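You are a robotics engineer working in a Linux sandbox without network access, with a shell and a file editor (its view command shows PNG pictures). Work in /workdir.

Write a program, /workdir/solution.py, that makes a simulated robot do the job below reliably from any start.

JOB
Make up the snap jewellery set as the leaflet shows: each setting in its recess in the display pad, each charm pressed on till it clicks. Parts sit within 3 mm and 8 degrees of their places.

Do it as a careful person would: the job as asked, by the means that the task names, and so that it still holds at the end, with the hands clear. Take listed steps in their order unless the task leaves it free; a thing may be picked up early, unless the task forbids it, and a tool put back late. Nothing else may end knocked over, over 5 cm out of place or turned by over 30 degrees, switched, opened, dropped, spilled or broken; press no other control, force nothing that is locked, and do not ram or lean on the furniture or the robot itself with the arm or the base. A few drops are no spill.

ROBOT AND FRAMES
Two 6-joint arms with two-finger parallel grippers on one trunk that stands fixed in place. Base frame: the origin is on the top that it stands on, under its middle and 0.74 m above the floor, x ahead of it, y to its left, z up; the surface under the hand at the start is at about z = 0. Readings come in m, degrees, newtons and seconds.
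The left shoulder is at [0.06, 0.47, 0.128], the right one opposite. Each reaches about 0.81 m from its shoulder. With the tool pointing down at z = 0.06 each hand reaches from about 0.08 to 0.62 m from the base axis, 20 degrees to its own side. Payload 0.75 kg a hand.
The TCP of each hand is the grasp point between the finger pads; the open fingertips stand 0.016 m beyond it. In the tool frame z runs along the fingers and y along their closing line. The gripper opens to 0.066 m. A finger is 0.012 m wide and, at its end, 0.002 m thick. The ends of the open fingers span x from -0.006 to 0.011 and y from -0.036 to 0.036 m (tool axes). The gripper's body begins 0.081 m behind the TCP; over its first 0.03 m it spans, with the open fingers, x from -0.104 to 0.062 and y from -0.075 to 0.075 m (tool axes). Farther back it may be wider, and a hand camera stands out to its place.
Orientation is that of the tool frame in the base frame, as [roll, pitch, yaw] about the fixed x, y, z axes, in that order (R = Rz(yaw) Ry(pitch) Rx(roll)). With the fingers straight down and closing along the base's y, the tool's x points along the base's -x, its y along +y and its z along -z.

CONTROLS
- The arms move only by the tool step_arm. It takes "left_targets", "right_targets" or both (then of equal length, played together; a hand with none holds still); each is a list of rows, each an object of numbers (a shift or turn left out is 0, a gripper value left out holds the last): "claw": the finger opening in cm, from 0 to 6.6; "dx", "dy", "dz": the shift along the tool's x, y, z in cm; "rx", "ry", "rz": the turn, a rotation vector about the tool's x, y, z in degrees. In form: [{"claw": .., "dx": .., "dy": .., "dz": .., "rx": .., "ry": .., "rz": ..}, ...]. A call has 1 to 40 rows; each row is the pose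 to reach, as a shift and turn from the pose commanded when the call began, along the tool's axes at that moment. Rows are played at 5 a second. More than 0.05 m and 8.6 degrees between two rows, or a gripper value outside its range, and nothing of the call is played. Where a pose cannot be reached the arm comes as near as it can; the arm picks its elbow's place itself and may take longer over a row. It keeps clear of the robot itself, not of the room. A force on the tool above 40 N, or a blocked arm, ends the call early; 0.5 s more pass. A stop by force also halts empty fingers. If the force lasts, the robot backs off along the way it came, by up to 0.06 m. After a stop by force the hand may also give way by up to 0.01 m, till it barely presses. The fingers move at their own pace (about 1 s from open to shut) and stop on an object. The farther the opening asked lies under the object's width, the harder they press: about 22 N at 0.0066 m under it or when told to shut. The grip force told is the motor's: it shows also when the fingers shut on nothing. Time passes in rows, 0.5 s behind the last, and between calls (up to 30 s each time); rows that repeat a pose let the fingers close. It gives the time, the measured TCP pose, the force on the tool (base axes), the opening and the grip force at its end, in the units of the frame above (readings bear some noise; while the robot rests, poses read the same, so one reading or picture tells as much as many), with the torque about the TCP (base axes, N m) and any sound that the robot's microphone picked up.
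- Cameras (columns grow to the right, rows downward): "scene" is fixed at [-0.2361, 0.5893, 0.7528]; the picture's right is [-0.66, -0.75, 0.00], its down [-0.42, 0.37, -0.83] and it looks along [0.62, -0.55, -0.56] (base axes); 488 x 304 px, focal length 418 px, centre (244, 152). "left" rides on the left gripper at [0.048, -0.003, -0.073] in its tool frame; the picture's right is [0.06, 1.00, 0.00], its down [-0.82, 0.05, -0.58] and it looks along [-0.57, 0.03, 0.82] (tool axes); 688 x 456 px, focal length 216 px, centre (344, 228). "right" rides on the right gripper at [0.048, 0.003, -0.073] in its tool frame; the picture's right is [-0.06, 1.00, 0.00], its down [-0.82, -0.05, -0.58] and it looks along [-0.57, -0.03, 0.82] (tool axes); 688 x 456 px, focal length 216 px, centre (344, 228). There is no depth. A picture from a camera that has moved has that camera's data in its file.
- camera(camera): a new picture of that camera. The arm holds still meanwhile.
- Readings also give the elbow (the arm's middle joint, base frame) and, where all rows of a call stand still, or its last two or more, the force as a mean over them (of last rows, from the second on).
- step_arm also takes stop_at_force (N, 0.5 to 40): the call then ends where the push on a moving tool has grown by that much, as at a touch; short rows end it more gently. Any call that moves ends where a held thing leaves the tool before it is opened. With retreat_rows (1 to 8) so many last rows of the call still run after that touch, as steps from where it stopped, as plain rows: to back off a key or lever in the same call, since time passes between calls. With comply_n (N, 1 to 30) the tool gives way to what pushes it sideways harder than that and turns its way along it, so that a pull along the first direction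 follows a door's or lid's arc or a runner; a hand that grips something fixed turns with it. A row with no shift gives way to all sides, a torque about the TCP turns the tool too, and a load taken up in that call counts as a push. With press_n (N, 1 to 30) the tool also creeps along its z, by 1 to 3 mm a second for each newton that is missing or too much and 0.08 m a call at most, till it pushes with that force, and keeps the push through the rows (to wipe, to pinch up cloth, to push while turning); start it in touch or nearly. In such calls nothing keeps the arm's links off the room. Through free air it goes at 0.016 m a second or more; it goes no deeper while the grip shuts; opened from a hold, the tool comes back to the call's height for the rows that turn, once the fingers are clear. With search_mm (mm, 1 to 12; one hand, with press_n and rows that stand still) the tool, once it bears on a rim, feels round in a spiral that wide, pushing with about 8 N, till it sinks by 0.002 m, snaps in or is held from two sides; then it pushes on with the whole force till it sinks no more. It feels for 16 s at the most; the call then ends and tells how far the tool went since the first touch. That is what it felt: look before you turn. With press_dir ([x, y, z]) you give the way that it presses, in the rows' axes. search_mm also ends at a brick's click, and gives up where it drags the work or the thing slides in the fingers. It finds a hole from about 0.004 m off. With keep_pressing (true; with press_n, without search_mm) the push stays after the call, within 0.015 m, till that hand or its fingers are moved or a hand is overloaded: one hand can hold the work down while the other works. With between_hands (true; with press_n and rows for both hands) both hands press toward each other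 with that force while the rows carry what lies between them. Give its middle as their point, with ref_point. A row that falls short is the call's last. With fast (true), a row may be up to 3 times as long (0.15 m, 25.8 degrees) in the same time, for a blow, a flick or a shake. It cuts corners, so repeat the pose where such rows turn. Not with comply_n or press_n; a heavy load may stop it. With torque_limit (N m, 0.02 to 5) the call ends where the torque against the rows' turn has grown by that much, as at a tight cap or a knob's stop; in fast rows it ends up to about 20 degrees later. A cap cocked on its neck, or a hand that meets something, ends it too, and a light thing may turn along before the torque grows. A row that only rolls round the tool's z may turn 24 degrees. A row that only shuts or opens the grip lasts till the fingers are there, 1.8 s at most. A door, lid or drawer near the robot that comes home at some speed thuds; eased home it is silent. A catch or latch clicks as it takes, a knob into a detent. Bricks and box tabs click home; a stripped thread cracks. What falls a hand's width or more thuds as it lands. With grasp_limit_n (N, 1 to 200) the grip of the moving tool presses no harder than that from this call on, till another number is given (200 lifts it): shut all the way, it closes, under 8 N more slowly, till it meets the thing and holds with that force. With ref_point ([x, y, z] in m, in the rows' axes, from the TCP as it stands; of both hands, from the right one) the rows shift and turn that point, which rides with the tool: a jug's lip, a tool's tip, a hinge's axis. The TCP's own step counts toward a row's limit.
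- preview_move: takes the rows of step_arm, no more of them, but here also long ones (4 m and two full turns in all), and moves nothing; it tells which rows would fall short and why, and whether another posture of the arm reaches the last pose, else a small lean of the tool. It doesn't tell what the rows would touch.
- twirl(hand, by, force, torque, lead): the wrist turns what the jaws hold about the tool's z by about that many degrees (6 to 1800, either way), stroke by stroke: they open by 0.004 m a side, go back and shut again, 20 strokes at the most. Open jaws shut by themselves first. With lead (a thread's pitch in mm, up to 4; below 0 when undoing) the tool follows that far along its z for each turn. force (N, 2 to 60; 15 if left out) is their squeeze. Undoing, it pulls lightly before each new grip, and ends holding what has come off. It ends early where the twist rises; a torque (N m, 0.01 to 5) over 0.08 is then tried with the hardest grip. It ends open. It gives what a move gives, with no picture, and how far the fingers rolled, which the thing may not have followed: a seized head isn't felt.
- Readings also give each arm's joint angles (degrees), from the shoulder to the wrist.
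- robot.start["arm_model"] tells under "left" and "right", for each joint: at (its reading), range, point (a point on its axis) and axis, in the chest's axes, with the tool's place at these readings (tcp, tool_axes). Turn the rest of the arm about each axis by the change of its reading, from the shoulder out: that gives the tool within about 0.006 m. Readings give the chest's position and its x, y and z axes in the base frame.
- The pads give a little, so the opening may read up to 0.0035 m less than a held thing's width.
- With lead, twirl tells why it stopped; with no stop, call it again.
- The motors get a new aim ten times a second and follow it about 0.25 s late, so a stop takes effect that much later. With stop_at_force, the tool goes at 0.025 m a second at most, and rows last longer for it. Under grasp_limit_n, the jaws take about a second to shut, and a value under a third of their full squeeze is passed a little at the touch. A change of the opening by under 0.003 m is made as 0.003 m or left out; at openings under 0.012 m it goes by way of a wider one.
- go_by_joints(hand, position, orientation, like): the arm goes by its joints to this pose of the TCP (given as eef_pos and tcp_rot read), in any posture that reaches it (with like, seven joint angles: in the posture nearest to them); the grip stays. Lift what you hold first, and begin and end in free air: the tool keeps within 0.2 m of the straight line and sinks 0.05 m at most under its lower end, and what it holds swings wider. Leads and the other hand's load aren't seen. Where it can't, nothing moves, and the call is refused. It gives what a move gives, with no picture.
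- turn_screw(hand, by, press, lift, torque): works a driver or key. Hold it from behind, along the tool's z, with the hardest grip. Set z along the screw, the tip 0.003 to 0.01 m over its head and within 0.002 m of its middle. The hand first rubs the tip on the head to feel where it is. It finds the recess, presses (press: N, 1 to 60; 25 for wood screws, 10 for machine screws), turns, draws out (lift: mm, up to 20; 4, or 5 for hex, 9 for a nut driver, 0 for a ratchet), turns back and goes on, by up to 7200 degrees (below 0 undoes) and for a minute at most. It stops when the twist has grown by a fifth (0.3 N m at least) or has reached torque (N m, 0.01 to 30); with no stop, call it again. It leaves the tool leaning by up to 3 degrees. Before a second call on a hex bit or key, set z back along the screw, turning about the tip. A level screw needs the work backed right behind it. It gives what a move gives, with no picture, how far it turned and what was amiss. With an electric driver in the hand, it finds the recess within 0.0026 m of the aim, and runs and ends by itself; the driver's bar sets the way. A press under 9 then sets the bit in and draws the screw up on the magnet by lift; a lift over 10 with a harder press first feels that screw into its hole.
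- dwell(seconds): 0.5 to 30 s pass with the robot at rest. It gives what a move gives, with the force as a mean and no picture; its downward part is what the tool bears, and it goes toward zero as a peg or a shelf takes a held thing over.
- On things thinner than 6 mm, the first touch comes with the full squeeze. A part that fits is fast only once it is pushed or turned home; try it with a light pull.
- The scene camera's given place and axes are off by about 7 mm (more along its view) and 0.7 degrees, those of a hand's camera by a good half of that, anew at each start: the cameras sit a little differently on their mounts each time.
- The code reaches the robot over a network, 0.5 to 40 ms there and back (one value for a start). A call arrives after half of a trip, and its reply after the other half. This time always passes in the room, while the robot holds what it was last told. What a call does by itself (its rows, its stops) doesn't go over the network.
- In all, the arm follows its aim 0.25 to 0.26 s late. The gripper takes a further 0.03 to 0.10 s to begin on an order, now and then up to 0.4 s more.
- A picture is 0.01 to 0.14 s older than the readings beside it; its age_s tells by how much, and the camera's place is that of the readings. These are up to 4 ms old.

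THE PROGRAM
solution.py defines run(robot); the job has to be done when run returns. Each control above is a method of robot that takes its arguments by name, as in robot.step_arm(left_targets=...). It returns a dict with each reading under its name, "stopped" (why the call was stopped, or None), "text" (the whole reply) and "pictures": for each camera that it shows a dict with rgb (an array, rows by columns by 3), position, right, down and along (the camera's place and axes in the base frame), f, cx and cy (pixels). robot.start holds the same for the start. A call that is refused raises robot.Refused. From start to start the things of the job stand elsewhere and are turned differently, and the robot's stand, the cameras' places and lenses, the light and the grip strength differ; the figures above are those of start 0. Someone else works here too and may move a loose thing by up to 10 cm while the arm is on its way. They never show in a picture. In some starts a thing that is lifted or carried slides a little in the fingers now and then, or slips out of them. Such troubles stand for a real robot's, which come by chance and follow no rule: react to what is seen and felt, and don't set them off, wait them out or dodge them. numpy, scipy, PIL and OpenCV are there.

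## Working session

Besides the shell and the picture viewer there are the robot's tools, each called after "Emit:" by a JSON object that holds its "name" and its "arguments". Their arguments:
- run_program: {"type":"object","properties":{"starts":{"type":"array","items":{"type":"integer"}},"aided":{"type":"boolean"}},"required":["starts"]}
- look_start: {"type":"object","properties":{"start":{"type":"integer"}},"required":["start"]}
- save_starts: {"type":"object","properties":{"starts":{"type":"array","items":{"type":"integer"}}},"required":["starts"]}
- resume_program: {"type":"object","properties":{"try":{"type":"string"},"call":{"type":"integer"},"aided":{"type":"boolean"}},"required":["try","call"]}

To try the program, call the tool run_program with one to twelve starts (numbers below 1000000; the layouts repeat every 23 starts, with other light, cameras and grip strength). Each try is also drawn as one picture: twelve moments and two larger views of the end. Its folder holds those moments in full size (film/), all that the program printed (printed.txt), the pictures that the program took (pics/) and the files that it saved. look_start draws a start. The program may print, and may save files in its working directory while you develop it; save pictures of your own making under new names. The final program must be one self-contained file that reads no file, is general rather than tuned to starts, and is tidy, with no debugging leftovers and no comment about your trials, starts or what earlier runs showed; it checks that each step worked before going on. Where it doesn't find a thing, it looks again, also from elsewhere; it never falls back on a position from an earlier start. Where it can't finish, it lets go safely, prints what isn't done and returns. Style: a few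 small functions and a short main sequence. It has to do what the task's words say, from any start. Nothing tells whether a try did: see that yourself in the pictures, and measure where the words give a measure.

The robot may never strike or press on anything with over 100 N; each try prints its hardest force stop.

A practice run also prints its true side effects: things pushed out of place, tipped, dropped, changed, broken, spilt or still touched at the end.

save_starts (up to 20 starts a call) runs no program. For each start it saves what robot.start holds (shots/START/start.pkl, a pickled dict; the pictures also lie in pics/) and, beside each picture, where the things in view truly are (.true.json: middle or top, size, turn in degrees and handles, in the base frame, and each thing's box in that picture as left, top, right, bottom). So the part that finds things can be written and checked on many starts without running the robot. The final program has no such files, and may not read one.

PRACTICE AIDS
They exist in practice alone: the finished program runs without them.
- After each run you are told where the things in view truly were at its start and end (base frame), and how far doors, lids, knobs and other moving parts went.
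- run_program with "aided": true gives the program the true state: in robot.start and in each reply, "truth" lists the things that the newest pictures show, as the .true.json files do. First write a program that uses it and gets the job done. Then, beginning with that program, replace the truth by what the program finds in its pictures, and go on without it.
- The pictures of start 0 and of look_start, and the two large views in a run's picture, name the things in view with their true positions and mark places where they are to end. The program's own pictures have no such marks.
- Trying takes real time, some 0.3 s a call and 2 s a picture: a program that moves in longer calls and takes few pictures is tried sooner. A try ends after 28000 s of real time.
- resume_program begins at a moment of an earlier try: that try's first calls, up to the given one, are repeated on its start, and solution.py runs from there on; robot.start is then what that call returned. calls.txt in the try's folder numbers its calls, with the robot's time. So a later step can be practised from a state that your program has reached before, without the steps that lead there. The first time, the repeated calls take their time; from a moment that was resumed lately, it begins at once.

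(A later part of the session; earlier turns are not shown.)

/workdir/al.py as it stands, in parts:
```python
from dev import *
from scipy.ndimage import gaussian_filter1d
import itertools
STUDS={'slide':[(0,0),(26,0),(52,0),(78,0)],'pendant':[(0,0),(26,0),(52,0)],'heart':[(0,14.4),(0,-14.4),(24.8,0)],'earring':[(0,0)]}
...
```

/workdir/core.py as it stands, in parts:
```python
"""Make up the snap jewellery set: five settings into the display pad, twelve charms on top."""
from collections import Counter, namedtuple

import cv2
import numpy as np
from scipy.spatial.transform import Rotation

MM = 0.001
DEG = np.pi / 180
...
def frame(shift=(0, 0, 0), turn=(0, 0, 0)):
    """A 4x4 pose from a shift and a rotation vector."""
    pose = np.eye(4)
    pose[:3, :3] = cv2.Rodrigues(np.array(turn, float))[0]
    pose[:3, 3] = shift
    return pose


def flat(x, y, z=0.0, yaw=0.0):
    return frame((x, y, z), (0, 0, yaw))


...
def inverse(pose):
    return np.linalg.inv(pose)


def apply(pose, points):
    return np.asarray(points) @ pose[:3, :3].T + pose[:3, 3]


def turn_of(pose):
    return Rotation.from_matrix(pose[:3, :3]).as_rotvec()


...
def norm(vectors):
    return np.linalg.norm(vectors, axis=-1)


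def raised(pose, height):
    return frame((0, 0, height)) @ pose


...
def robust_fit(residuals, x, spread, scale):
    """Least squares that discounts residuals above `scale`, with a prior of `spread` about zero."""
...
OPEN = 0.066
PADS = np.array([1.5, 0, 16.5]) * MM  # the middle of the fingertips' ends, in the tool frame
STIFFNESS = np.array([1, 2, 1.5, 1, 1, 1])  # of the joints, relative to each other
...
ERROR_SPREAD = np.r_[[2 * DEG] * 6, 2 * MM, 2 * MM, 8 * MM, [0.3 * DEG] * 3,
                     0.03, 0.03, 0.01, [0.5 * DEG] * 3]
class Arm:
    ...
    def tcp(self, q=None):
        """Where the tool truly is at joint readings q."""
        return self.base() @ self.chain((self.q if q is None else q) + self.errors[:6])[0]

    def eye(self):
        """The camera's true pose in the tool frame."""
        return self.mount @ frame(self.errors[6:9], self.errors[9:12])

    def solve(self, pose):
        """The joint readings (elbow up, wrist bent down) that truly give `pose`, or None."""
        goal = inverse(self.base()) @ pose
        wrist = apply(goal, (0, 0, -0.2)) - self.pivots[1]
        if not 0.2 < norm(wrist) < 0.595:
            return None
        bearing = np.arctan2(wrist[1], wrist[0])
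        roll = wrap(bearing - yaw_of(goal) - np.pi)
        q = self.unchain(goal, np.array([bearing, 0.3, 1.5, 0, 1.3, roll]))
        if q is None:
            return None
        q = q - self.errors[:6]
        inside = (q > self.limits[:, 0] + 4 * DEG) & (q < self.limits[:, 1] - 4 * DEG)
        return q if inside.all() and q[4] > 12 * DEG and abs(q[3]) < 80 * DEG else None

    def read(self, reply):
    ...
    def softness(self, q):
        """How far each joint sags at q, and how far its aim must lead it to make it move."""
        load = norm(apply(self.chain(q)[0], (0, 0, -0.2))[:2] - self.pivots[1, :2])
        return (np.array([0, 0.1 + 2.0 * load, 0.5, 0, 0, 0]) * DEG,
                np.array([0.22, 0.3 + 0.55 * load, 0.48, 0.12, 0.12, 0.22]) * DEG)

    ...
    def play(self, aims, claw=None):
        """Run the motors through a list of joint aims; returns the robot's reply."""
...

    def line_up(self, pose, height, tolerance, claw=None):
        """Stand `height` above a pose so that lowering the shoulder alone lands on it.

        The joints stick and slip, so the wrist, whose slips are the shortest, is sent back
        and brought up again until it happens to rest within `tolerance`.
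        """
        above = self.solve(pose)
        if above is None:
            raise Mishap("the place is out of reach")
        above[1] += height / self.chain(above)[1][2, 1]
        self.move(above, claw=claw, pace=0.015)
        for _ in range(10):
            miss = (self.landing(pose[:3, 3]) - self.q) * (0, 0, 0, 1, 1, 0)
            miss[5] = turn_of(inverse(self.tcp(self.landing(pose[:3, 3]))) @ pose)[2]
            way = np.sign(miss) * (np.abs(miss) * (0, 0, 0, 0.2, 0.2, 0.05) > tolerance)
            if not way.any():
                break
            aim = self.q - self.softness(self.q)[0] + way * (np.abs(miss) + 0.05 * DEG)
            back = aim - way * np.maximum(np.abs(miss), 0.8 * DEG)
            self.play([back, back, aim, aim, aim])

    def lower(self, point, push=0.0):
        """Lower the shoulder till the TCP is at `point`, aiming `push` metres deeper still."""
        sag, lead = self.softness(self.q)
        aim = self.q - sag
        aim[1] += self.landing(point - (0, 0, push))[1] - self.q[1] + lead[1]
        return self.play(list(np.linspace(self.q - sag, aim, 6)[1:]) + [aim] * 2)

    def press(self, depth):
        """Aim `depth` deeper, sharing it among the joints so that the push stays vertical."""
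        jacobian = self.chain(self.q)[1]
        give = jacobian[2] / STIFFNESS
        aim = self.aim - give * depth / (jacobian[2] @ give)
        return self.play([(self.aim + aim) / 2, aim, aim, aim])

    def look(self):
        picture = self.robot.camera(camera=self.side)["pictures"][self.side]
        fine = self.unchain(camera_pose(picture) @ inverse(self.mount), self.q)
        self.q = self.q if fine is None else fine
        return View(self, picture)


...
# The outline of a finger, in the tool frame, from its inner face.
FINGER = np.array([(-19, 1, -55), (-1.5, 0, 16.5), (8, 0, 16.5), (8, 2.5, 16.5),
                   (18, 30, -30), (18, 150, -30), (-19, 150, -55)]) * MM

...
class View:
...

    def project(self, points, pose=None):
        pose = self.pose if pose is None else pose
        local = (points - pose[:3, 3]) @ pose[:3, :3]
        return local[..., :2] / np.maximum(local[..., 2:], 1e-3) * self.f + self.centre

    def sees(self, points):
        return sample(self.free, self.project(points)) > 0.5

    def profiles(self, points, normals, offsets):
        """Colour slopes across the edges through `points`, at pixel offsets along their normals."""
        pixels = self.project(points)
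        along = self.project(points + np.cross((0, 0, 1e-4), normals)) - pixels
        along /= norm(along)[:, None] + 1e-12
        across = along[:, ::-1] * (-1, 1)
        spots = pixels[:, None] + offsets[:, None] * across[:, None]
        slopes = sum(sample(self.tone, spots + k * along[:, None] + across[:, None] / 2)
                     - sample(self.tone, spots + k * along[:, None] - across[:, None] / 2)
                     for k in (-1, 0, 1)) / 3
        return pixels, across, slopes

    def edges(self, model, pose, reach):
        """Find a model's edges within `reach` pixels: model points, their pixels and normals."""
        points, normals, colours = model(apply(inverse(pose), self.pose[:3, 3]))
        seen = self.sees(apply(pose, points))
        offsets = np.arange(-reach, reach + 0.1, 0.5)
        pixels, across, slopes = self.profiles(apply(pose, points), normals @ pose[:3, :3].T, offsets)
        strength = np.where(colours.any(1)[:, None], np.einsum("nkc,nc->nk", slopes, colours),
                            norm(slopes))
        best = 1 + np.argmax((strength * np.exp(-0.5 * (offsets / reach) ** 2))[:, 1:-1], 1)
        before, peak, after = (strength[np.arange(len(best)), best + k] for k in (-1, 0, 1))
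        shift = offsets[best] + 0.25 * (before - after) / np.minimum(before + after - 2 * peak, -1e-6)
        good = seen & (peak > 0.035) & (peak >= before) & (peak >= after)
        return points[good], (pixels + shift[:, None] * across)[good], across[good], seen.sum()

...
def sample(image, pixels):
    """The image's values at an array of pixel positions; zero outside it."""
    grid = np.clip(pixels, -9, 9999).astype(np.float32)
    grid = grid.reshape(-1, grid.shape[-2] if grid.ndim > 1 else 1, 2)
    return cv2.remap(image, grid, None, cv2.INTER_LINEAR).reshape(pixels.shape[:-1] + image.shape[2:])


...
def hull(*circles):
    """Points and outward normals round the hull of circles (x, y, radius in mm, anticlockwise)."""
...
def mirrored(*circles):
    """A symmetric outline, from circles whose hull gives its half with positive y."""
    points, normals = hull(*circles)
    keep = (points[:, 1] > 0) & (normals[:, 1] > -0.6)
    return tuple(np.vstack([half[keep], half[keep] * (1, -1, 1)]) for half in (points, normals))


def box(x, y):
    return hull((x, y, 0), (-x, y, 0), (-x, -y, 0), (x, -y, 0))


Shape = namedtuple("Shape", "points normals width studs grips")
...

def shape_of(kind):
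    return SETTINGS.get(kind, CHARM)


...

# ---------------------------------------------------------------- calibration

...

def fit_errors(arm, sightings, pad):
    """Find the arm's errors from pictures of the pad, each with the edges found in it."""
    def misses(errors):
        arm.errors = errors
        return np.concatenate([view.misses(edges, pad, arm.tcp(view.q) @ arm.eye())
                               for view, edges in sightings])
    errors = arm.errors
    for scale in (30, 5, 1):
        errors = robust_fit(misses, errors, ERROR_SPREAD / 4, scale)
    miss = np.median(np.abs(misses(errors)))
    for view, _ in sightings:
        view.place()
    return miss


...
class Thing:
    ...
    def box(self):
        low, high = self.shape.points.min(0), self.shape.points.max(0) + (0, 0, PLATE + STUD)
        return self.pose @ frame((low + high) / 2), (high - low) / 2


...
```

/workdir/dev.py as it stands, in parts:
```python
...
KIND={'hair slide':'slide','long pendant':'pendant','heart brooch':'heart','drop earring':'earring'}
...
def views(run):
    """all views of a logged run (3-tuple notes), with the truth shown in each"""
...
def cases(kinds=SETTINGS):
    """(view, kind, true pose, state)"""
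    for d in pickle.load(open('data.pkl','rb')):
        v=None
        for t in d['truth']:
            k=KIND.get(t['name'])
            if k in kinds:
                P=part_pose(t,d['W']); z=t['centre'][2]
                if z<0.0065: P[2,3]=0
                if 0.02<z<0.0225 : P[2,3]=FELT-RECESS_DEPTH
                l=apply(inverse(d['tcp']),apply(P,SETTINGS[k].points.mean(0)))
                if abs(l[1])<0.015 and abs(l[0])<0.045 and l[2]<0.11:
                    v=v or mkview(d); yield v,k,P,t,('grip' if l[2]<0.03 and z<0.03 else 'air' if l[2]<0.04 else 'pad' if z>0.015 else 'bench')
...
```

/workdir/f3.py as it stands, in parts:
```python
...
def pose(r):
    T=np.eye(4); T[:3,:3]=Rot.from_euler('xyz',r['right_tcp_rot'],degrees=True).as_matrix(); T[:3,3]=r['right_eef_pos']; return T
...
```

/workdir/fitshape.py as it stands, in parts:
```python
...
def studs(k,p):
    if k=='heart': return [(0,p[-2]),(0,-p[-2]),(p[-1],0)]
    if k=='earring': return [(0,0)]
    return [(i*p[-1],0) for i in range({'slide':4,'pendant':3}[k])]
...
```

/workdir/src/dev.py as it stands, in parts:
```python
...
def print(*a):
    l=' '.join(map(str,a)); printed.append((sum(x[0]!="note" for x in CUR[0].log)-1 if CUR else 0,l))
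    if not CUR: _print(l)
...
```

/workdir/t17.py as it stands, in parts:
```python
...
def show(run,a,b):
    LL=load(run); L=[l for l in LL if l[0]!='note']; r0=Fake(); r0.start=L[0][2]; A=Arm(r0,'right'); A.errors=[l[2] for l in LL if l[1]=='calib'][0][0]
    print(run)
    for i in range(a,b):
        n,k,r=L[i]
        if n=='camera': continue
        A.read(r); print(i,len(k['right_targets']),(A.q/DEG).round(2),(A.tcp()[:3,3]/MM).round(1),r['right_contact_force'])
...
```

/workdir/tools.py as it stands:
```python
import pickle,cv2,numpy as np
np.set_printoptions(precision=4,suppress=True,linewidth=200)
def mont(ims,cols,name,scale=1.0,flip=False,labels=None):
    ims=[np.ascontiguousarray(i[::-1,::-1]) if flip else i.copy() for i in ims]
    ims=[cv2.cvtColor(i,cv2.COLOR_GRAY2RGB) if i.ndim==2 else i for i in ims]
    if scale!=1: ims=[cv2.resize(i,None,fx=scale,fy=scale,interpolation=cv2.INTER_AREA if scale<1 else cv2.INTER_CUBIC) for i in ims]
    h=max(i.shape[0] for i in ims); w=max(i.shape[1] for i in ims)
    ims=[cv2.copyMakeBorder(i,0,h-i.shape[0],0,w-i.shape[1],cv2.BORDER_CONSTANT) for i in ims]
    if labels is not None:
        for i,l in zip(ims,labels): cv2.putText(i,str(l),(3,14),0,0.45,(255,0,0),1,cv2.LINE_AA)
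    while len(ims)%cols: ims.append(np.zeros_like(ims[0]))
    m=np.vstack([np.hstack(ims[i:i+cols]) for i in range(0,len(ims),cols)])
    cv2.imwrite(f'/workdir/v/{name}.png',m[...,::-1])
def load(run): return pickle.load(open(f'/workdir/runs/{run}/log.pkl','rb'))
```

View /workdir/v/a.png

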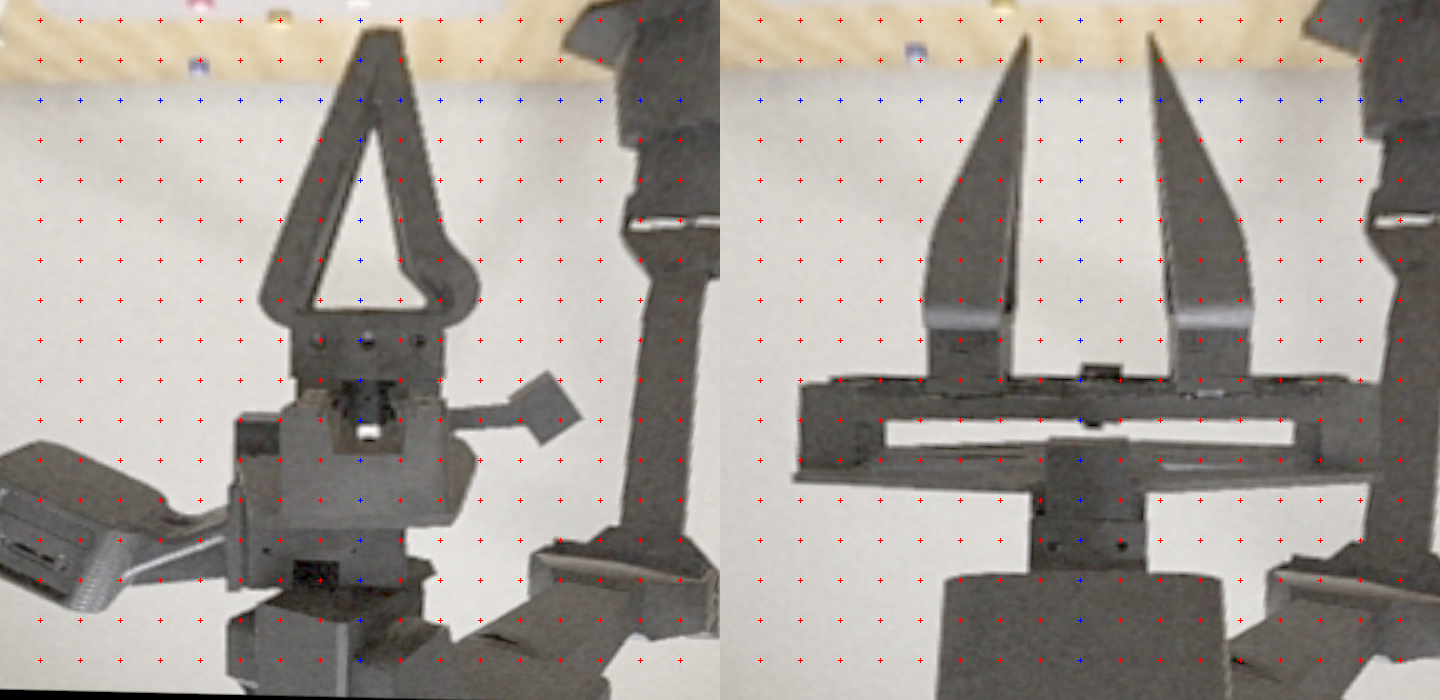

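```bash
cd /workdir && cat > t27.py <<'EOF'
from dev import *
np.set_printoptions(precision=2,floatmode='fixed',sign=' ')
import os
if not os.path.exists('fing2.pkl'):
    D=[]
    for run in('011_start0','011_start23','011_start46','012_start1','012_start2','012_start3','012_start5','012_start6','012_start8','014_start2','014_start5','014_start6','014_start8'):
        V,pad,W=views(run)
        for side in('right','left'):
            U=[v for v in V if v.tag=='calibrate' and v.arm.side==side][:9]
            if len(U)>4:
                v=U[-1]; nxt=[w for w in V if w.arm.side==side and w.call>v.call]
                e=nxt[0].arm.errors if nxt else [l[2] for l in load(run) if l[1]=='calib'][0][0]
                D.append(dict(run=run,side=side,ims=[u.rgb.astype(np.uint8) for u in U],f=v.f,c=v.centre,mount=v.arm.mount,errors=e,width=[u.width for u in U]))
    pickle.dump(D,open('fing2.pkl','wb'))
D=pickle.load(open('fing2.pkl','rb')); ims=[]
K=np.array([(-11,0.7,-8),(-1.5,0,16.5),(8,0,16.5),(8,1,16.5),(13.5,12,-8)])*MM
for d in D[3:9]+D[-2:]:
    m=np.mean(d['ims'],0); eye=d['mount']@frame(d['errors'][6:9],d['errors'][9:12])
    im=cv2.resize((255*(m/255)**.6).astype(np.uint8),None,fx=4,fy=4,interpolation=cv2.INTER_CUBIC)
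    for s in(-1,1):
        l=apply(inverse(eye),(K+(0,.033,0))*(1,s,1)); p=l[:,:2]/l[:,2:]*d['f']+d['c']
        for q in p: cv2.circle(im,tuple(((q+.5)*4-.5).round().astype(int)),2,(255,0,0),-1)
    ims.append(im[640:1000,900:1850]); print(d['run'],d['side'],d['width'][0],len(d['ims']))
mont(ims,2,'a',scale=0.8)
EOF
python t27.py
```

```text
011_start23 left 0.0659 7
011_start46 right 0.0659 9
011_start46 left 0.0659 6
012_start1 right 0.0659 9
012_start2 right 0.0659 9
012_start2 left 0.0659 7
014_start8 right 0.066 9
014_start8 left 0.066 5
```

View /workdir/v/a.png

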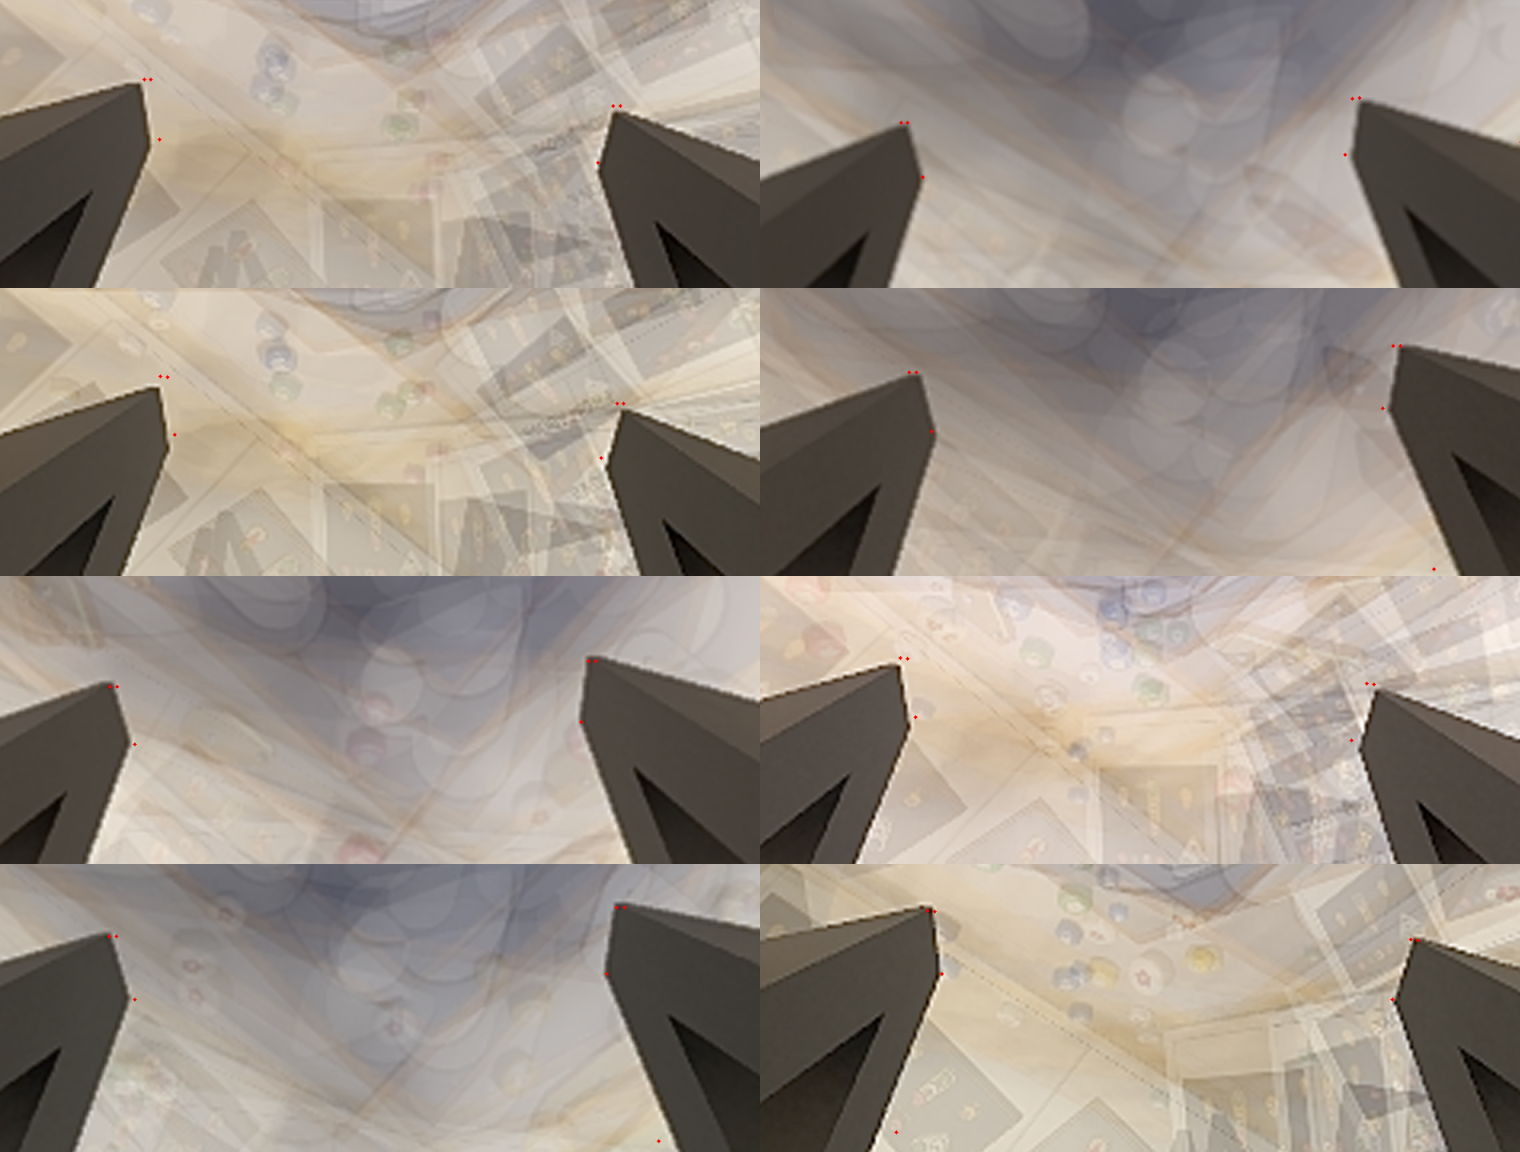

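```bash
cd /workdir && cat > t28.py <<'EOF'
from dev import *
from scipy.optimize import least_squares
np.set_printoptions(precision=2,floatmode='fixed',sign=' ')
D=pickle.load(open('fing2.pkl','rb'))
def outline(k):
    K=np.array([(k[0],k[1],-8),(k[2],k[3],16.5),(k[4],k[3],16.5),(13.5,k[5],-8)])*MM
    P=[];T=[]
    for s in(-1,1):
        C=(K+(0,.033,0))*(1,s,1)
        for a,b in zip(C,C[1:]):
            for t in np.linspace(.15,.85,8): P.append(a+t*(b-a)); T.append((b-a)*s)
    return np.array(P),np.array(T)
def proj(d,eye,P):
    l=apply(inverse(eye),P); return l[:,:2]/l[:,2:]*d['f']+d['c']
def edges(d,eye,k,reach):
    P,T=outline(k); p=proj(d,eye,P); al=proj(d,eye,P+T*1e-3)-p; al/=norm(al)[:,None]; ac=al[:,::-1]*(-1,1)
    off=np.arange(-reach,reach+.1,.25); sp=p[:,None]+off[:,None]*ac[:,None]
    s=(sample(d['tone'],sp+ac[:,None]/2)-sample(d['tone'],sp-ac[:,None]/2)).sum(-1); s=s*np.sign(s.sum())
    b=1+s[:,1:-1].argmax(1); r=np.arange(len(b)); x,y,z=s[r,b-1],s[r,b],s[r,b+1]
    return p+(off[b]+.125*(x-z)/np.minimum(x+z-2*y,-1e-6))[:,None]*ac,ac
k=np.array([-11,0.7,-1.5,0,8,12.])
for d in D:
    d['tone']=cv2.GaussianBlur(np.log(np.mean(d['ims'],0).astype(np.float32)+20),(0,0),.6); d['eye']=d['mount']@frame(d['errors'][6:9],d['errors'][9:12])
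R=[d for d in D if d['side']=='right']
for reach in(7,5):
    E=[edges(d,d['eye'],k,reach) for d in R]
    f=lambda k:np.concatenate([((proj(d,d['eye'],outline(k)[0])-e[0])*e[1]).sum(1) for d,e in zip(R,E)])
    k=least_squares(f,k,loss='soft_l1').x; print(k,f(k).std())
for d in D:
    e=edges(d,d['eye'],k,7); f=lambda x:((proj(d,d['eye'],outline(k)[0]+x*MM)-e[0])*e[1]).sum(1)
    x=least_squares(f,np.zeros(3),loss='soft_l1').x; print(d['run'],d['side'],x,f(x).std().round(2),f(x).reshape(6,8).mean(1))
EOF
python t28.py
```

```text
[-8.82  1.96 -1.73  0.29  8.66 11.10] 1.0754811061456522
[-8.85  1.85 -1.72  0.30  8.66 11.21] 1.0477419036051112
011_start0 right [ 0.65  0.09 -0.41] 0.53 [ 0.19 -0.39 -0.72 -0.06  0.30  0.83]
011_start0 left [ 0.54 -0.51 -0.87] 0.35 [-0.16  0.24  0.29 -0.09 -0.06 -0.48]
011_start23 right [-0.44  0.72 -0.10] 0.2 [ 0.06 -0.06 -0.06  0.07 -0.02  0.11]
011_start23 left [-0.22 -0.63 -1.39] 0.25 [ 0.14 -0.03  0.25  0.09 -0.12 -0.15]
011_start46 right [-0.09  0.49 -1.05] 0.24 [-0.24  0.24  0.05 -0.12  0.00 -0.22]
011_start46 left [-0.46 -0.01 -2.13] 0.63 [ 0.39 -0.80 -0.52 -0.09  0.35  0.70]
012_start1 right [-0.53  0.74  0.38] 0.31 [ 0.00 -0.13 -0.44  0.05  0.09  0.46]
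012_start2 right [ 0.38 -0.40  0.33] 0.2 [-0.09  0.08  0.03 -0.07  0.03 -0.10]
012_start2 left [ 0.18  0.16 -2.58] 0.28 [ 0.25 -0.28 -0.12  0.07  0.05  0.26]
012_start3 right [-0.44  0.15  0.16] 0.2 [ 0.09 -0.13 -0.18 -0.01  0.09  0.23]
012_start3 left [ 1.16 -0.07 -2.60] 0.29 [-0.19  0.16 -0.05 -0.24  0.16 -0.23]
012_start5 right [-0.09  0.45  0.14] 0.22 [-0.15  0.19  0.16 -0.00 -0.09 -0.23]
012_start6 right [-0.21  0.01  0.04] 0.38 [ 0.17 -0.29 -0.43  0.07  0.13  0.56]
012_start6 left [ 0.30 -0.05 -3.00] 0.31 [ 0.05  0.09  0.39 -0.04 -0.09 -0.41]
012_start8 right [ 0.20 -0.36  0.48] 0.21 [ 0.11 -0.13 -0.11 -0.02  0.07  0.14]
012_start8 left [-0.33 -0.32  0.88] 0.39 [-0.03  0.22  0.51  0.27 -0.36 -0.37]
014_start2 right [ 0.35 -0.41  0.34] 0.21 [-0.08  0.08  0.02 -0.06  0.03 -0.09]
014_start2 left [ 0.16  0.08 -2.19] 0.31 [ 0.30 -0.35 -0.14  0.04  0.09  0.30]
014_start5 right [-0.10  0.50 -0.05] 0.23 [-0.17  0.21  0.13  0.04 -0.13 -0.18]
014_start5 left [ 0.28  0.65 -1.12] 0.29 [ 0.02  0.07  0.33 -0.08 -0.04 -0.39]
014_start6 right [-0.21  0.05  0.10] 0.39 [ 0.20 -0.32 -0.43  0.06  0.15  0.56]
014_start6 left [ 0.15  0.03 -3.76] 0.27 [ 0.10  0.04  0.36  0.05 -0.14 -0.30]
014_start8 right [ 0.20 -0.48  0.28] 0.21 [ 0.06 -0.09 -0.10  0.00  0.05  0.13]
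014_start8 left [ 0.04 -0.06  0.14] 0.4 [ 0.01  0.19  0.59  0.22 -0.34 -0.45]
```

```bash
cd /workdir && cp -r src src_old && cp core.py core_old.py && python - <<'EOF'
import re
def sub(f,a,b,cnt=1):
    s=open(f).read(); assert a in s,(f,a); open(f,'w').write(s.replace(a,b,cnt))
f='src/b_arm.py'
sub(f,'PADS = np.array([1.5, 0, 16.5])','PADS = np.array([3, 0, 16.9])')
sub(f,'''    def solve(self, pose):''','''    def solve(self, pose, stretch=0.597):''')
sub(f,'0.2 < norm(wrist) < 0.595','0.2 < norm(wrist) < stretch')
sub(f,'''        return (np.array([0, 0.1 + 2.0 * load, 0.5, 0, 0, 0]) * DEG,
                np.array([0.22, 0.3 + 0.55 * load, 0.48, 0.12, 0.12, 0.22]) * DEG)''','''        return (np.array([0, 2.5 * load - 0.1, 0.5, 0, 0, 0]) * DEG,
                np.array([0.22, 1.35 * load, 0.45, 0.15, 0.13, 0.3]) * DEG)''')
s=open(f).read()
a=s.index('        for _ in range(10):\n            miss = (self.landing'); b=s.index('    def lower(')
s=s[:a]+'''        sag, lead = self.softness(self.q)
        rest = self.q - sag
        for _ in range(8):
            landing = self.landing(pose[:3, 3])
            miss = (landing - self.q) * (0, 0, 0, 1, 1, 0)
            miss[5] = turn_of(inverse(self.tcp(landing)) @ pose)[2]
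            way = np.sign(miss) * (np.abs(miss) * (0, 0, 0, 0.2, 0.2, span) > tolerance)
            if not way.any():
                break
            rest[3:] = (self.q + miss * np.abs(way))[3:]
            aim = rest + way * lead
            back = aim - way * np.maximum(np.abs(miss), 1.0 * DEG)
            self.play([back, back, aim, aim])

'''+s[b:]
s=s.replace('def line_up(self, pose, height, tolerance, claw=None):','def line_up(self, pose, height, tolerance, span=0.0, claw=None):')
s=s.replace('''        and brought up again until it happens to rest within `tolerance`.
''','''        and brought up again until it happens to rest within `tolerance`, which also holds
        for points that lie `span` to the side of the tool.
''')
s=s.replace('''    def look(self):''','''    def wiggle(self, radius):
        """Keep up the push and feel round in a circle with the wrist."""
        angles = np.linspace(0, 2.25 * np.pi, 10)
        circle = np.outer(np.cos(angles), np.eye(6)[3]) + np.outer(np.sin(angles), np.eye(6)[4])
        circle[:, 5] = 0.5 * np.sin(2 * angles)
        return self.play(list(self.aim + circle * radius / 0.2) + [self.aim] * 2)

    def look(self):''')
open(f,'w').write(s)
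sub('src/a_base.py','from collections import Counter, namedtuple\n','import copy\nimport itertools\nfrom collections import Counter, namedtuple\n')
sub('src/a_base.py','from scipy.spatial','from scipy.ndimage import gaussian_filter1d\nfrom scipy.spatial')

f='src/c_view.py'
sub(f,'''FINGER = np.array([(-19, 1, -55), (-1.5, 0, 16.5), (8, 0, 16.5), (8, 2.5, 16.5),
                   (18, 30, -30), (18, 150, -30), (-19, 150, -55)]) * MM''','''FINGER = np.array([(-22, 3, -55), (-8.9, 1.9, -8), (-1.7, 0.3, 16.5), (8.7, 0.3, 16.5),
                   (13.5, 11.2, -8), (18, 30, -30), (18, 150, -30), (-22, 150, -55)]) * MM''')
sub(f,'''    def project(self, points, pose=None):''','''    def without(self, things):
        """This view with the places where these parts show left out."""
        view = copy.copy(self)
        view.free = self.free.copy()
        for thing in things:
            body = np.vstack([apply(thing.pose, 1.1 * thing.shape.points + (0, 0, height))
                              for height in (0, PLATE + STUD)])
            cv2.fillConvexPoly(view.free, cv2.convexHull(self.project(body).astype(np.int32)), 0)
        return view

    def project(self, points, pose=None):''')
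sub(f,'''    def profiles(self, points, normals, offsets):
        """Colour slopes across the edges through `points`, at pixel offsets along their normals."""
        pixels = self.project(points)
        along = self.project(points + np.cross((0, 0, 1e-4), normals)) - pixels''','''    def profiles(self, pose, points, tangents, offsets):
        """Colour slopes across a model's edges, at pixel offsets from where they would show."""
        pixels = self.project(apply(pose, points))
        along = self.project(apply(pose, points + 1e-4 * tangents)) - pixels''')
sub(f,'''        points, normals, colours = model(''','''        points, tangents, colours = model(''')
sub(f,'''self.profiles(apply(pose, points), normals @ pose[:3, :3].T, offsets)
        strength = np.where(colours.any(1)[:, None], np.einsum("nkc,nc->nk", slopes, colours),
                            norm(slopes))''','''self.profiles(pose, points, tangents, offsets)
        strength = np.einsum("nkc,nc->nk", slopes, colours)''')

f='src/d_pad.py'
s=open(f).read()
a=s.index('def box(x, y):'); b=s.index('# ---------------------------------------------------------------- calibration')
s=s[:a]+'''Shape = namedtuple("Shape", "points normals studs grips")
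# In mm; a setting's x runs from its round end toward its point. `studs` are in the leaflet's
# order. `grips` (x, y, turn, width) are where the fingers may take the part, the best first.
SETTINGS = {
    "slide": Shape(*mirrored((0, 0, 14), (101, 0, 3), (78, 0, 13)),
                   [(0, 0), (26, 0), (52, 0), (78, 0)],
                   [(x, 0, 0, 28 - x / 39) for x in (41, 26, 56, 12, 70, 2)]),
    "pendant": Shape(*mirrored((0, 0, 14.5), (69.7, 0, 5.1), (52, 0, 12.5)),
                     [(52, 0), (26, 0), (0, 0)], [(x, 0, 0, 29 - x / 13) for x in (27, 14, 42, 2)]),
    "heart": Shape(*mirrored((0, 14.5, 14.4), (39, 0, 3), (25, 0, 13)),
                   [(0, -14.5), (0, 14.5), (25, 0)],
                   [(6.9, -3.9, -33, 53.3), (6.9, 3.9, 33, 53.3), (0, 0, 0, 57.8)]),
    "earring": Shape(*mirrored((0, 0, 13), (20.9, 0, 5)), [(0, 0)],
                     [(0, 0, 0, 26), (0, 0, 20, 26), (0, 0, -20, 26), (6.5, 0, 90, 39)]),
}
CHARM = Shape(*hull((0.01, 0, 9), (0, 0, 9)), [], [(0, 0, turn, 18) for turn in range(0, 180, 15)])
PLATE, STUD, CHARM_TOP = 8 * MM, 4 * MM, 11.7 * MM
FELT, RECESS_DEPTH, RECESS_PLAY = 18 * MM, 3 * MM, 0.8 * MM
FELT_EDGE = hull((79.9, 109.9, 0), (-79.9, 109.9, 0), (-79.9, -109.9, 0), (79.9, -109.9, 0))

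# The leaflet, in its order: each setting, its recess on the pad, and the colours of its charms.
Recess = namedtuple("Recess", "kind place colours")
LEAFLET = [
    Recess("slide", flat(52.2 * MM, 6.85 * MM, 0, -np.pi / 2), ("pink", "white", "blue", "pink")),
    Recess("pendant", flat(-52.85 * MM, -2.15 * MM), ("pink", "white", "green")),
    Recess("heart", flat(50.2 * MM, 70 * MM, 0, np.pi), ("blue", "green", "white")),
    Recess("earring", flat(-45.85 * MM, 60 * MM), ("yellow",)),
    Recess("earring", flat(-45.8 * MM, -64.3 * MM), ("yellow",)),
]


def contours(shape):
    """Points and tangents of the lines that show on a setting: round its top and its studs."""
    lines = [(shape.points + shape.normals * out * MM + (0, 0, z * MM), shape.normals)
             for out, z in ((-1, 9.2), (0, 8.2))]
    ring = np.array([(np.cos(a), np.sin(a), 0) for a in np.arange(12) * np.pi / 6])
    lines += [((ring * radius + (x, y, z)) * MM, ring)
              for x, y in shape.studs for radius, z in ((1.65, 13.2), (2.65, 11.5))]
    points, normals = (np.vstack(column) for column in zip(*lines))
    return points, np.cross((0, 0, 1), normals)


def pad_model(recesses):
    """The pad's edges as seen from an eye: points, tangents and the colour change across them."""
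    bands = [(*FELT_EDGE, 0.43 * MM, -0.2 * MM, (0.7, 0, -0.7))]
    for kind, place, _ in recesses:
        points, normals = SETTINGS[kind][:2]
        bands.append((apply(place, points + RECESS_PLAY * normals), normals @ place[:3, :3].T,
                      -2.2 * MM, -0.37 * MM, (-0.6, -0.6, -0.6)))

    def model(eye):
        parts = []
        for points, normals, far_height, near_height, colour in bands:
            far = ((eye - points) * normals).sum(1) < 0
            lift = np.where(far, far_height, near_height)[:, None] * np.array([0, 0, 1])
            parts.append((points + lift, np.cross((0, 0, 1), normals),
                          np.tile(colour, (len(points), 1))))
        return tuple(np.vstack(column) for column in zip(*parts))
    return model


def fingers_model(eye):
    """The edges of the open fingers' ends, which show dark against whatever is behind them."""
    points, tangents = [], []
    for side in (-1, 1):
        corners = (FINGER[1:5] + (0, OPEN / 2, 0)) * (1, side, 1)
        for begin, end in zip(corners, corners[1:]):
            points += [begin + t * (end - begin) for t in np.linspace(0.15, 0.85, 60)]
            tangents += [(begin - end) * side / norm(end - begin)] * 60
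    return np.array(points), np.array(tangents), np.full((len(points), 3), 0.6)


'''+s[b:]
a=s.index('def fit_errors(')
s=s[:a]+'''def sight_fingers(views):
    """The fingers' edges, from the mean of several pictures, in which nothing else stays put."""
    view = copy.copy(views[0])
    view.tone, view.free = np.mean([v.tone for v in views], 0), np.ones_like(view.free)
    return view, view.edges(fingers_model, view.tcp, 8), None


def fit_errors(arm, sightings):
    """Find the arm's errors from views, each with the edges found of the pad or the fingers."""
    def misses(errors):
        arm.errors = errors
        tools = [arm.tcp(view.q) for view, _, _ in sightings]
        return np.concatenate([view.misses(edges, tool if pad is None else pad, tool @ arm.eye())
                               for (view, edges, pad), tool in zip(sightings, tools)])
    errors = arm.errors
    for scale in (30, 5, 1):
        errors = robust_fit(misses, errors, ERROR_SPREAD / 4, scale)
    miss = np.median(np.abs(misses(errors)))
    for view, _, _ in sightings:
        view.place()
    return miss


'''
open(f,'w').write(s)

f='src/f_find.py'
s=open(f).read()
s+='''def locate_setting(view, shape, pose, pivot, reaches):
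    """Shift and turn a setting about `pivot` till its lines lie on ridges of contrast.

    `reaches` limit the search along x, y and the line of sight, and about x, y and z.
    Returns the pose and a score, which is above 1 where the setting really is.
    """
    points, tangents = contours(shape)
    sight = apply(inverse(pivot), view.pose[:3, 3])
    levers = np.abs(apply(inverse(pivot) @ pose, points)).max(0)
    units = np.diag([1, 1, 1, 2 / levers[1], 2 / levers[0], 1 / levers.max()])
    units[2, :3] = 2 * sight / sight[2]
    change, seen = np.zeros(6), view.sees(apply(pose, points))

    def moved(x):
        return pivot @ frame(x[:3], x[3:]) @ inverse(pivot) @ pose
    if seen.sum() < 20:
        return pose, 0
    points, tangents = points[seen], tangents[seen]
    wide = np.ceil(np.array(reaches) / np.diag(units) / (0.7 * MM)).astype(int)
    first = wide * (1, 1, 0, 0, 0, 1) if np.prod(2 * wide + 1) > 20000 else wide
    for step, counts in [(0.7 * MM, first)] + [(s * MM, np.minimum(2 * wide, 2))
                                               for s in (0.6, 0.4, 0.25, 0.15)]:
        grid = np.array(list(itertools.product(*[range(-c, c + 1) for c in counts])))
        margin = int(3 * counts.max() * step * view.f / norm(sight)) + 6
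        pixels, across, slopes = view.profiles(moved(change), points, tangents,
                                               np.arange(-margin, margin + 0.1, 0.25))
        ridges = norm(slopes) / (gaussian_filter1d(norm(slopes), 8, axis=1) + 0.03)
        shifts = [((view.project(apply(moved(change + step * unit), points)) - pixels)
                   * across).sum(1) for unit in units]
        cells = np.clip(np.round((grid @ shifts + margin) * 4), 0, 8 * margin).astype(int)
        scores = ridges[np.arange(len(points)), cells].mean(1)
        weights = np.exp((scores - scores.max()) / 0.004)
        change += step * (weights @ grid / weights.sum()) @ units
    return moved(change), scores.max()


'''
open(f,'w').write(s)
EOF
cat > t29.py <<'EOF'
from dev import *
np.set_printoptions(precision=2,floatmode='fixed',sign=' ')
rng=np.random.default_rng(0)
C=list(cases()); print(len(C))
def piv(k,P): return P@frame(SETTINGS[k].points.mean(0)+(0,0,PLATE))
for name,R in (('3dof',(8*MM,8*MM,0,0,0,.1)),('4dof',(8*MM,8*MM,2*MM,0,0,.1)),('6dof',(8*MM,8*MM,2*MM,.1,.1,.1))):
    t0=time.time(); F=[]
    for v,k,P,t,st in C:
        p=piv(k,P); P0=p@flat(*rng.uniform(-5,5,2)*MM,0,rng.uniform(-.06,.06))@inverse(p)@P
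        F.append(locate_setting(v,SETTINGS[k],P0,piv(k,P0),R))
    print(name,(time.time()-t0)/len(C))
    for state in('bench','grip','air','pad'):
        d=np.array([[*((inverse(piv(k,P))@piv(k,Q))[:3,3]/MM),*turn_of(inverse(P)@Q)/DEG,s] for (v,k,P,t,st),(Q,s) in zip(C,F) if st==state and t['tilt']<=1])
        print(state,len(d),d.mean(0),d.std(0),np.sort(d[:,-1])[:4])
    for (v,k,P,t,st),(Q,s) in zip(C,F):
        if t['tilt']>1 and st=='pad': print('   tilted',v.name,k,t['tilt'],t['centre'][2],piv(k,Q)[2,3]/MM-8,turn_of(inverse(P)@Q)/DEG,round(s,2))
    N=[]
    for v,k,P,t,st in C:
        if st=='pad':
            for r in LEAFLET[2:]:
                if not any(KIND.get(u['name'])==r.kind and u['centre'][2]>0.015 for u in v.d['truth']):
                    P0=raised(v.d['pad']@r.place,-2*MM); N.append(locate_setting(v,SETTINGS[r.kind],P0,piv(r.kind,P0),R)[1])
        if st=='bench':
            P0=P@flat(0,0.035); N.append(locate_setting(v,SETTINGS[k],P0,piv(k,P0),R)[1])
    print('neg',len(N),np.sort(N)[-8:])
EOF
cat src/[a-z]_*.py > core.py; sed -i 's/shape_of(kind)/SETTINGS.get(kind,CHARM)/' dev.py; sed -i 's/P\[2,3\]=FELT-RECESS_DEPTH/P[2,3]=0.015/' dev.py; python t29.py
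```

```text
172
3dof 0.13544149038403533
bench 49 [-0.14 -0.23  0.00  0.00  0.00 -0.10  1.49] [ 0.71  0.80  0.00  0.00  0.00  0.25  0.13] [ 1.15  1.24  1.26  1.27]
grip 42 [-0.21 -0.37  0.00  0.00  0.00 -0.03  1.47] [ 0.80  0.64  0.00  0.00  0.00  0.33  0.15] [ 1.09  1.17  1.24  1.24]
air 48 [-0.08 -0.30  0.00  0.00  0.00 -0.03  1.45] [ 0.58  0.75  0.00  0.00  0.00  0.29  0.13] [ 1.14  1.18  1.20  1.23]
pad 19 [-0.17 -0.12  0.00  0.00  0.00 -0.12  1.44] [ 0.55  0.43  0.00  0.00  0.00  0.27  0.12] [ 1.23  1.25  1.31  1.31]
   tilted 11s0c112 heart 4 0.023 17.0 [ 0.00  0.00 -0.11] 1.31
   tilted 12s1c104 heart 4 0.023 17.0 [ 0.00  0.00  0.27] 1.19
   tilted 12s1c112 heart 4 0.023 17.0 [ 0.00  0.00 -1.03] 1.2
   tilted 12s2c200 pendant 2 0.022 15.0 [ 0.00  0.00 -0.29] 1.42
   tilted 12s2c208 pendant 2 0.022 15.0 [ 0.00  0.00 -0.19] 1.44
   tilted 12s2c225 pendant 2 0.022 15.0 [ 0.00  0.00  0.54] 1.43
   tilted 12s2c288 earring 5 0.022 15.0 [ 0.00  0.00 -0.72] 1.4
   tilted 12s3c162 heart 4 0.023 17.0 [ 0.00  0.00  0.28] 1.28
   tilted 12s6c141 pendant 2 0.022 15.0 [ 0.00  0.00  0.14] 1.52
   tilted 12s6c149 pendant 2 0.022 15.0 [ 0.00  0.00  0.23] 1.5
   tilted 12s6c277 earring 9 0.023 17.0 [ 0.00  0.00 -0.11] 1.43
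neg 122 [ 1.28  1.28  1.30  1.30  1.31  1.32  1.37  1.45]
4dof 0.12457738227622453
bench 49 [-0.05 -0.24 -0.03  0.00  0.00 -0.11  1.50] [ 0.74  0.80  0.91  0.00  0.00  0.27  0.14] [ 1.17  1.25  1.27  1.27]
grip 42 [-0.17 -0.39 -0.16  0.00  0.00 -0.02  1.53] [ 0.70  0.64  0.50  0.00  0.00  0.32  0.14] [ 1.14  1.24  1.25  1.25]
air 48 [-0.13 -0.32 -0.02  0.00  0.00  0.01  1.50] [ 0.61  0.73  0.55  0.00  0.00  0.31  0.14] [ 1.18  1.20  1.24  1.32]
pad 19 [-0.14 -0.16  0.52  0.00  0.00 -0.10  1.46] [ 0.53  0.44  0.75  0.00  0.00  0.25  0.10] [ 1.24  1.28  1.35  1.36]
   tilted 11s0c112 heart 4 0.023 18.25182243789983 [ 0.00  0.00 -0.19] 1.36
   tilted 12s1c104 heart 4 0.023 20.180627230204426 [ 0.00  0.00  0.61] 1.38
   tilted 12s1c112 heart 4 0.023 20.51573568781306 [ 0.00  0.00 -0.19] 1.47
   tilted 12s2c200 pendant 2 0.022 16.22607190181729 [ 0.00  0.00 -0.39] 1.47
   tilted 12s2c208 pendant 2 0.022 16.223845257843813 [ 0.00  0.00 -0.23] 1.49
   tilted 12s2c225 pendant 2 0.022 16.322561937586716 [ 0.00  0.00  0.49] 1.5
   tilted 12s2c288 earring 5 0.022 16.87691017551103 [ 0.00  0.00 -0.13] 1.43
   tilted 12s3c162 heart 4 0.023 19.591371645232602 [ 0.00  0.00 -0.09] 1.4
   tilted 12s6c141 pendant 2 0.022 15.975029267310973 [ 0.00  0.00 -0.11] 1.55
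   tilted 12s6c149 pendant 2 0.022 16.176669546120884 [ 0.00  0.00  0.17] 1.56
   tilted 12s6c277 earring 9 0.023 18.257024681543857 [ 0.00  0.00 -0.38] 1.46
neg 122 [ 1.32  1.34  1.34  1.34  1.35  1.36  1.37  1.52]
6dof 0.3824516728866932
bench 49 [ 0.05 -0.24  0.14  0.20 -0.26 -0.11  1.52] [ 0.93  0.79  0.98  1.23  1.20  0.30  0.13] [ 1.18  1.28  1.29  1.30]
grip 42 [-0.02 -0.38 -0.06  0.00 -0.12 -0.10  1.53] [ 1.04  0.65  0.62  0.81  0.51  0.43  0.16] [ 0.99  1.14  1.23  1.26]
air 48 [-0.11 -0.32  0.16  0.30 -0.29 -0.08  1.53] [ 0.61  0.73  0.56  0.74  0.72  0.35  0.13] [ 1.20  1.21  1.26  1.36]
pad 19 [-0.12 -0.16  0.56 -0.46  0.02 -0.13  1.48] [ 0.54  0.45  0.70  0.78  0.82  0.29  0.11] [ 1.24  1.29  1.36  1.40]
   tilted 11s0c112 heart 4 0.023 17.026444970013152 [ 1.93  4.91 -0.22] 1.49
   tilted 12s1c104 heart 4 0.023 19.552801629853327 [ 0.44  4.60  0.07] 1.45
   tilted 12s1c112 heart 4 0.023 18.561220798079137 [-0.15  5.05 -0.12] 1.56
   tilted 12s2c200 pendant 2 0.022 16.140342585121395 [-1.71  1.64 -0.18] 1.53
   tilted 12s2c208 pendant 2 0.022 17.068311794347984 [-0.81  1.85 -0.26] 1.53
   tilted 12s2c225 pendant 2 0.022 16.403455026503657 [-2.11 -0.87  0.44] 1.53
   tilted 12s2c288 earring 5 0.022 18.2692689285617 [-7.35  4.03  0.96] 1.5
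   tilted 12s3c162 heart 4 0.023 18.577466247235435 [-1.54  5.54 -0.05] 1.52
   tilted 12s6c141 pendant 2 0.022 16.1786796897848 [ 3.05  0.99 -0.07] 1.59
   tilted 12s6c149 pendant 2 0.022 16.674631925990255 [ 1.43  1.34  0.10] 1.61
   tilted 12s6c277 earring 9 0.023 18.228205904956315 [ 8.45 -3.25 -0.63] 1.62
neg 122 [ 1.34  1.35  1.38  1.38  1.39  1.43  1.53  1.62]
```

```bash
cd /workdir && cat >> dev.py <<'EOF'
def overlay(v,P,kind,size=60,scale=3,gamma=0.7):
    sh=SETTINGS.get(kind,CHARM); c=v.project(apply(P,sh.points).mean(0)).round().astype(int)
    im=cv2.getRectSubPix(v.rgb,(2*size+1,2*size+1),tuple(map(float,c)))
    im=cv2.resize((255*(im/255)**gamma).astype(np.uint8),None,fx=scale,fy=scale,interpolation=cv2.INTER_CUBIC)
    pts=contours(sh)[0] if kind in SETTINGS else np.vstack([CHARM.points*0.5+(0,0,CHARM_TOP),CHARM.points+(0,0,0.005)])
    for q in v.project(apply(P,pts)): cv2.circle(im,tuple(((q-c+size+0.5)*scale-0.5).round().astype(int)),1,(255,0,0),-1)
    return im
def piv(k,P): return P@frame(SETTINGS[k].points.mean(0)+(0,0,PLATE))
EOF
cat > t30.py <<'EOF'
from dev import *
np.set_printoptions(precision=2,floatmode='fixed',sign=' ')
C=list(cases()); R=(8*MM,8*MM,0,0,0,.1); N=[]
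for v,k,P,t,st in C:
    T=[]
    if st=='pad':
        for r in LEAFLET[2:]:
            if not any(KIND.get(u['name'])==r.kind and u['centre'][2]>0.015 for u in v.d['truth']): T.append((r.kind,raised(v.d['pad']@r.place,-2*MM)))
    if st=='bench': T.append((k,P@flat(0,0.035)))
    for kk,P0 in T:
        Q,s=locate_setting(v,SETTINGS[kk],P0,piv(kk,P0),R); N.append((s,v,kk,Q))
N.sort(key=lambda n:-n[0]); print([round(float(n[0]),2) for n in N])
mont([overlay(v,Q,k) for s,v,k,Q in N[:24:2]],4,'a',labels=[f'{s:.2f} {k} {v.sees(apply(Q,contours(SETTINGS[k])[0])).mean():.2f}' for s,v,k,Q in N[:24:2]])
EOF
python t30.py
```

```text
[1.45, 1.37, 1.32, 1.31, 1.3, 1.3, 1.28, 1.28, 1.27, 1.27, 1.27, 1.27, 1.26, 1.26, 1.26, 1.26, 1.25, 1.25, 1.24, 1.24, 1.22, 1.22, 1.21, 1.2, 1.2, 1.2, 1.2, 1.2, 1.19, 1.18, 1.18, 1.18, 1.17, 1.16, 1.16, 1.16, 1.15, 1.15, 1.14, 1.14, 1.13, 1.13, 1.12, 1.11, 1.1, 1.09, 1.08, 1.08, 1.08, 1.07, 1.07, 0.75, 0.72, 0.71, 0.7, 0.68, 0.68, 0.68, 0.67, 0.66, 0.65, 0.65, 0.65, 0.64, 0.63, 0.63, 0.61, 0.6, 0.6, 0.59, 0.59, 0.58, 0.57, 0.57, 0.57, 0.56, 0.56, 0.55, 0.55, 0.54, 0.54, 0.53, 0.52, 0.52, 0.49, 0.49, 0.49, 0.49, 0.49, 0.48, 0.48, 0.48, 0.48, 0.48, 0.46, 0.45, 0.44, 0.44, 0.4, 0.37, 0.0, 0.0, 0.0, 0.0, 0.0, 0.0, 0.0, 0.0, 0.0, 0.0, 0.0, 0.0, 0.0, 0.0, 0.0, 0.0, 0.0, 0.0, 0.0, 0.0, 0.0, 0.0]
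```

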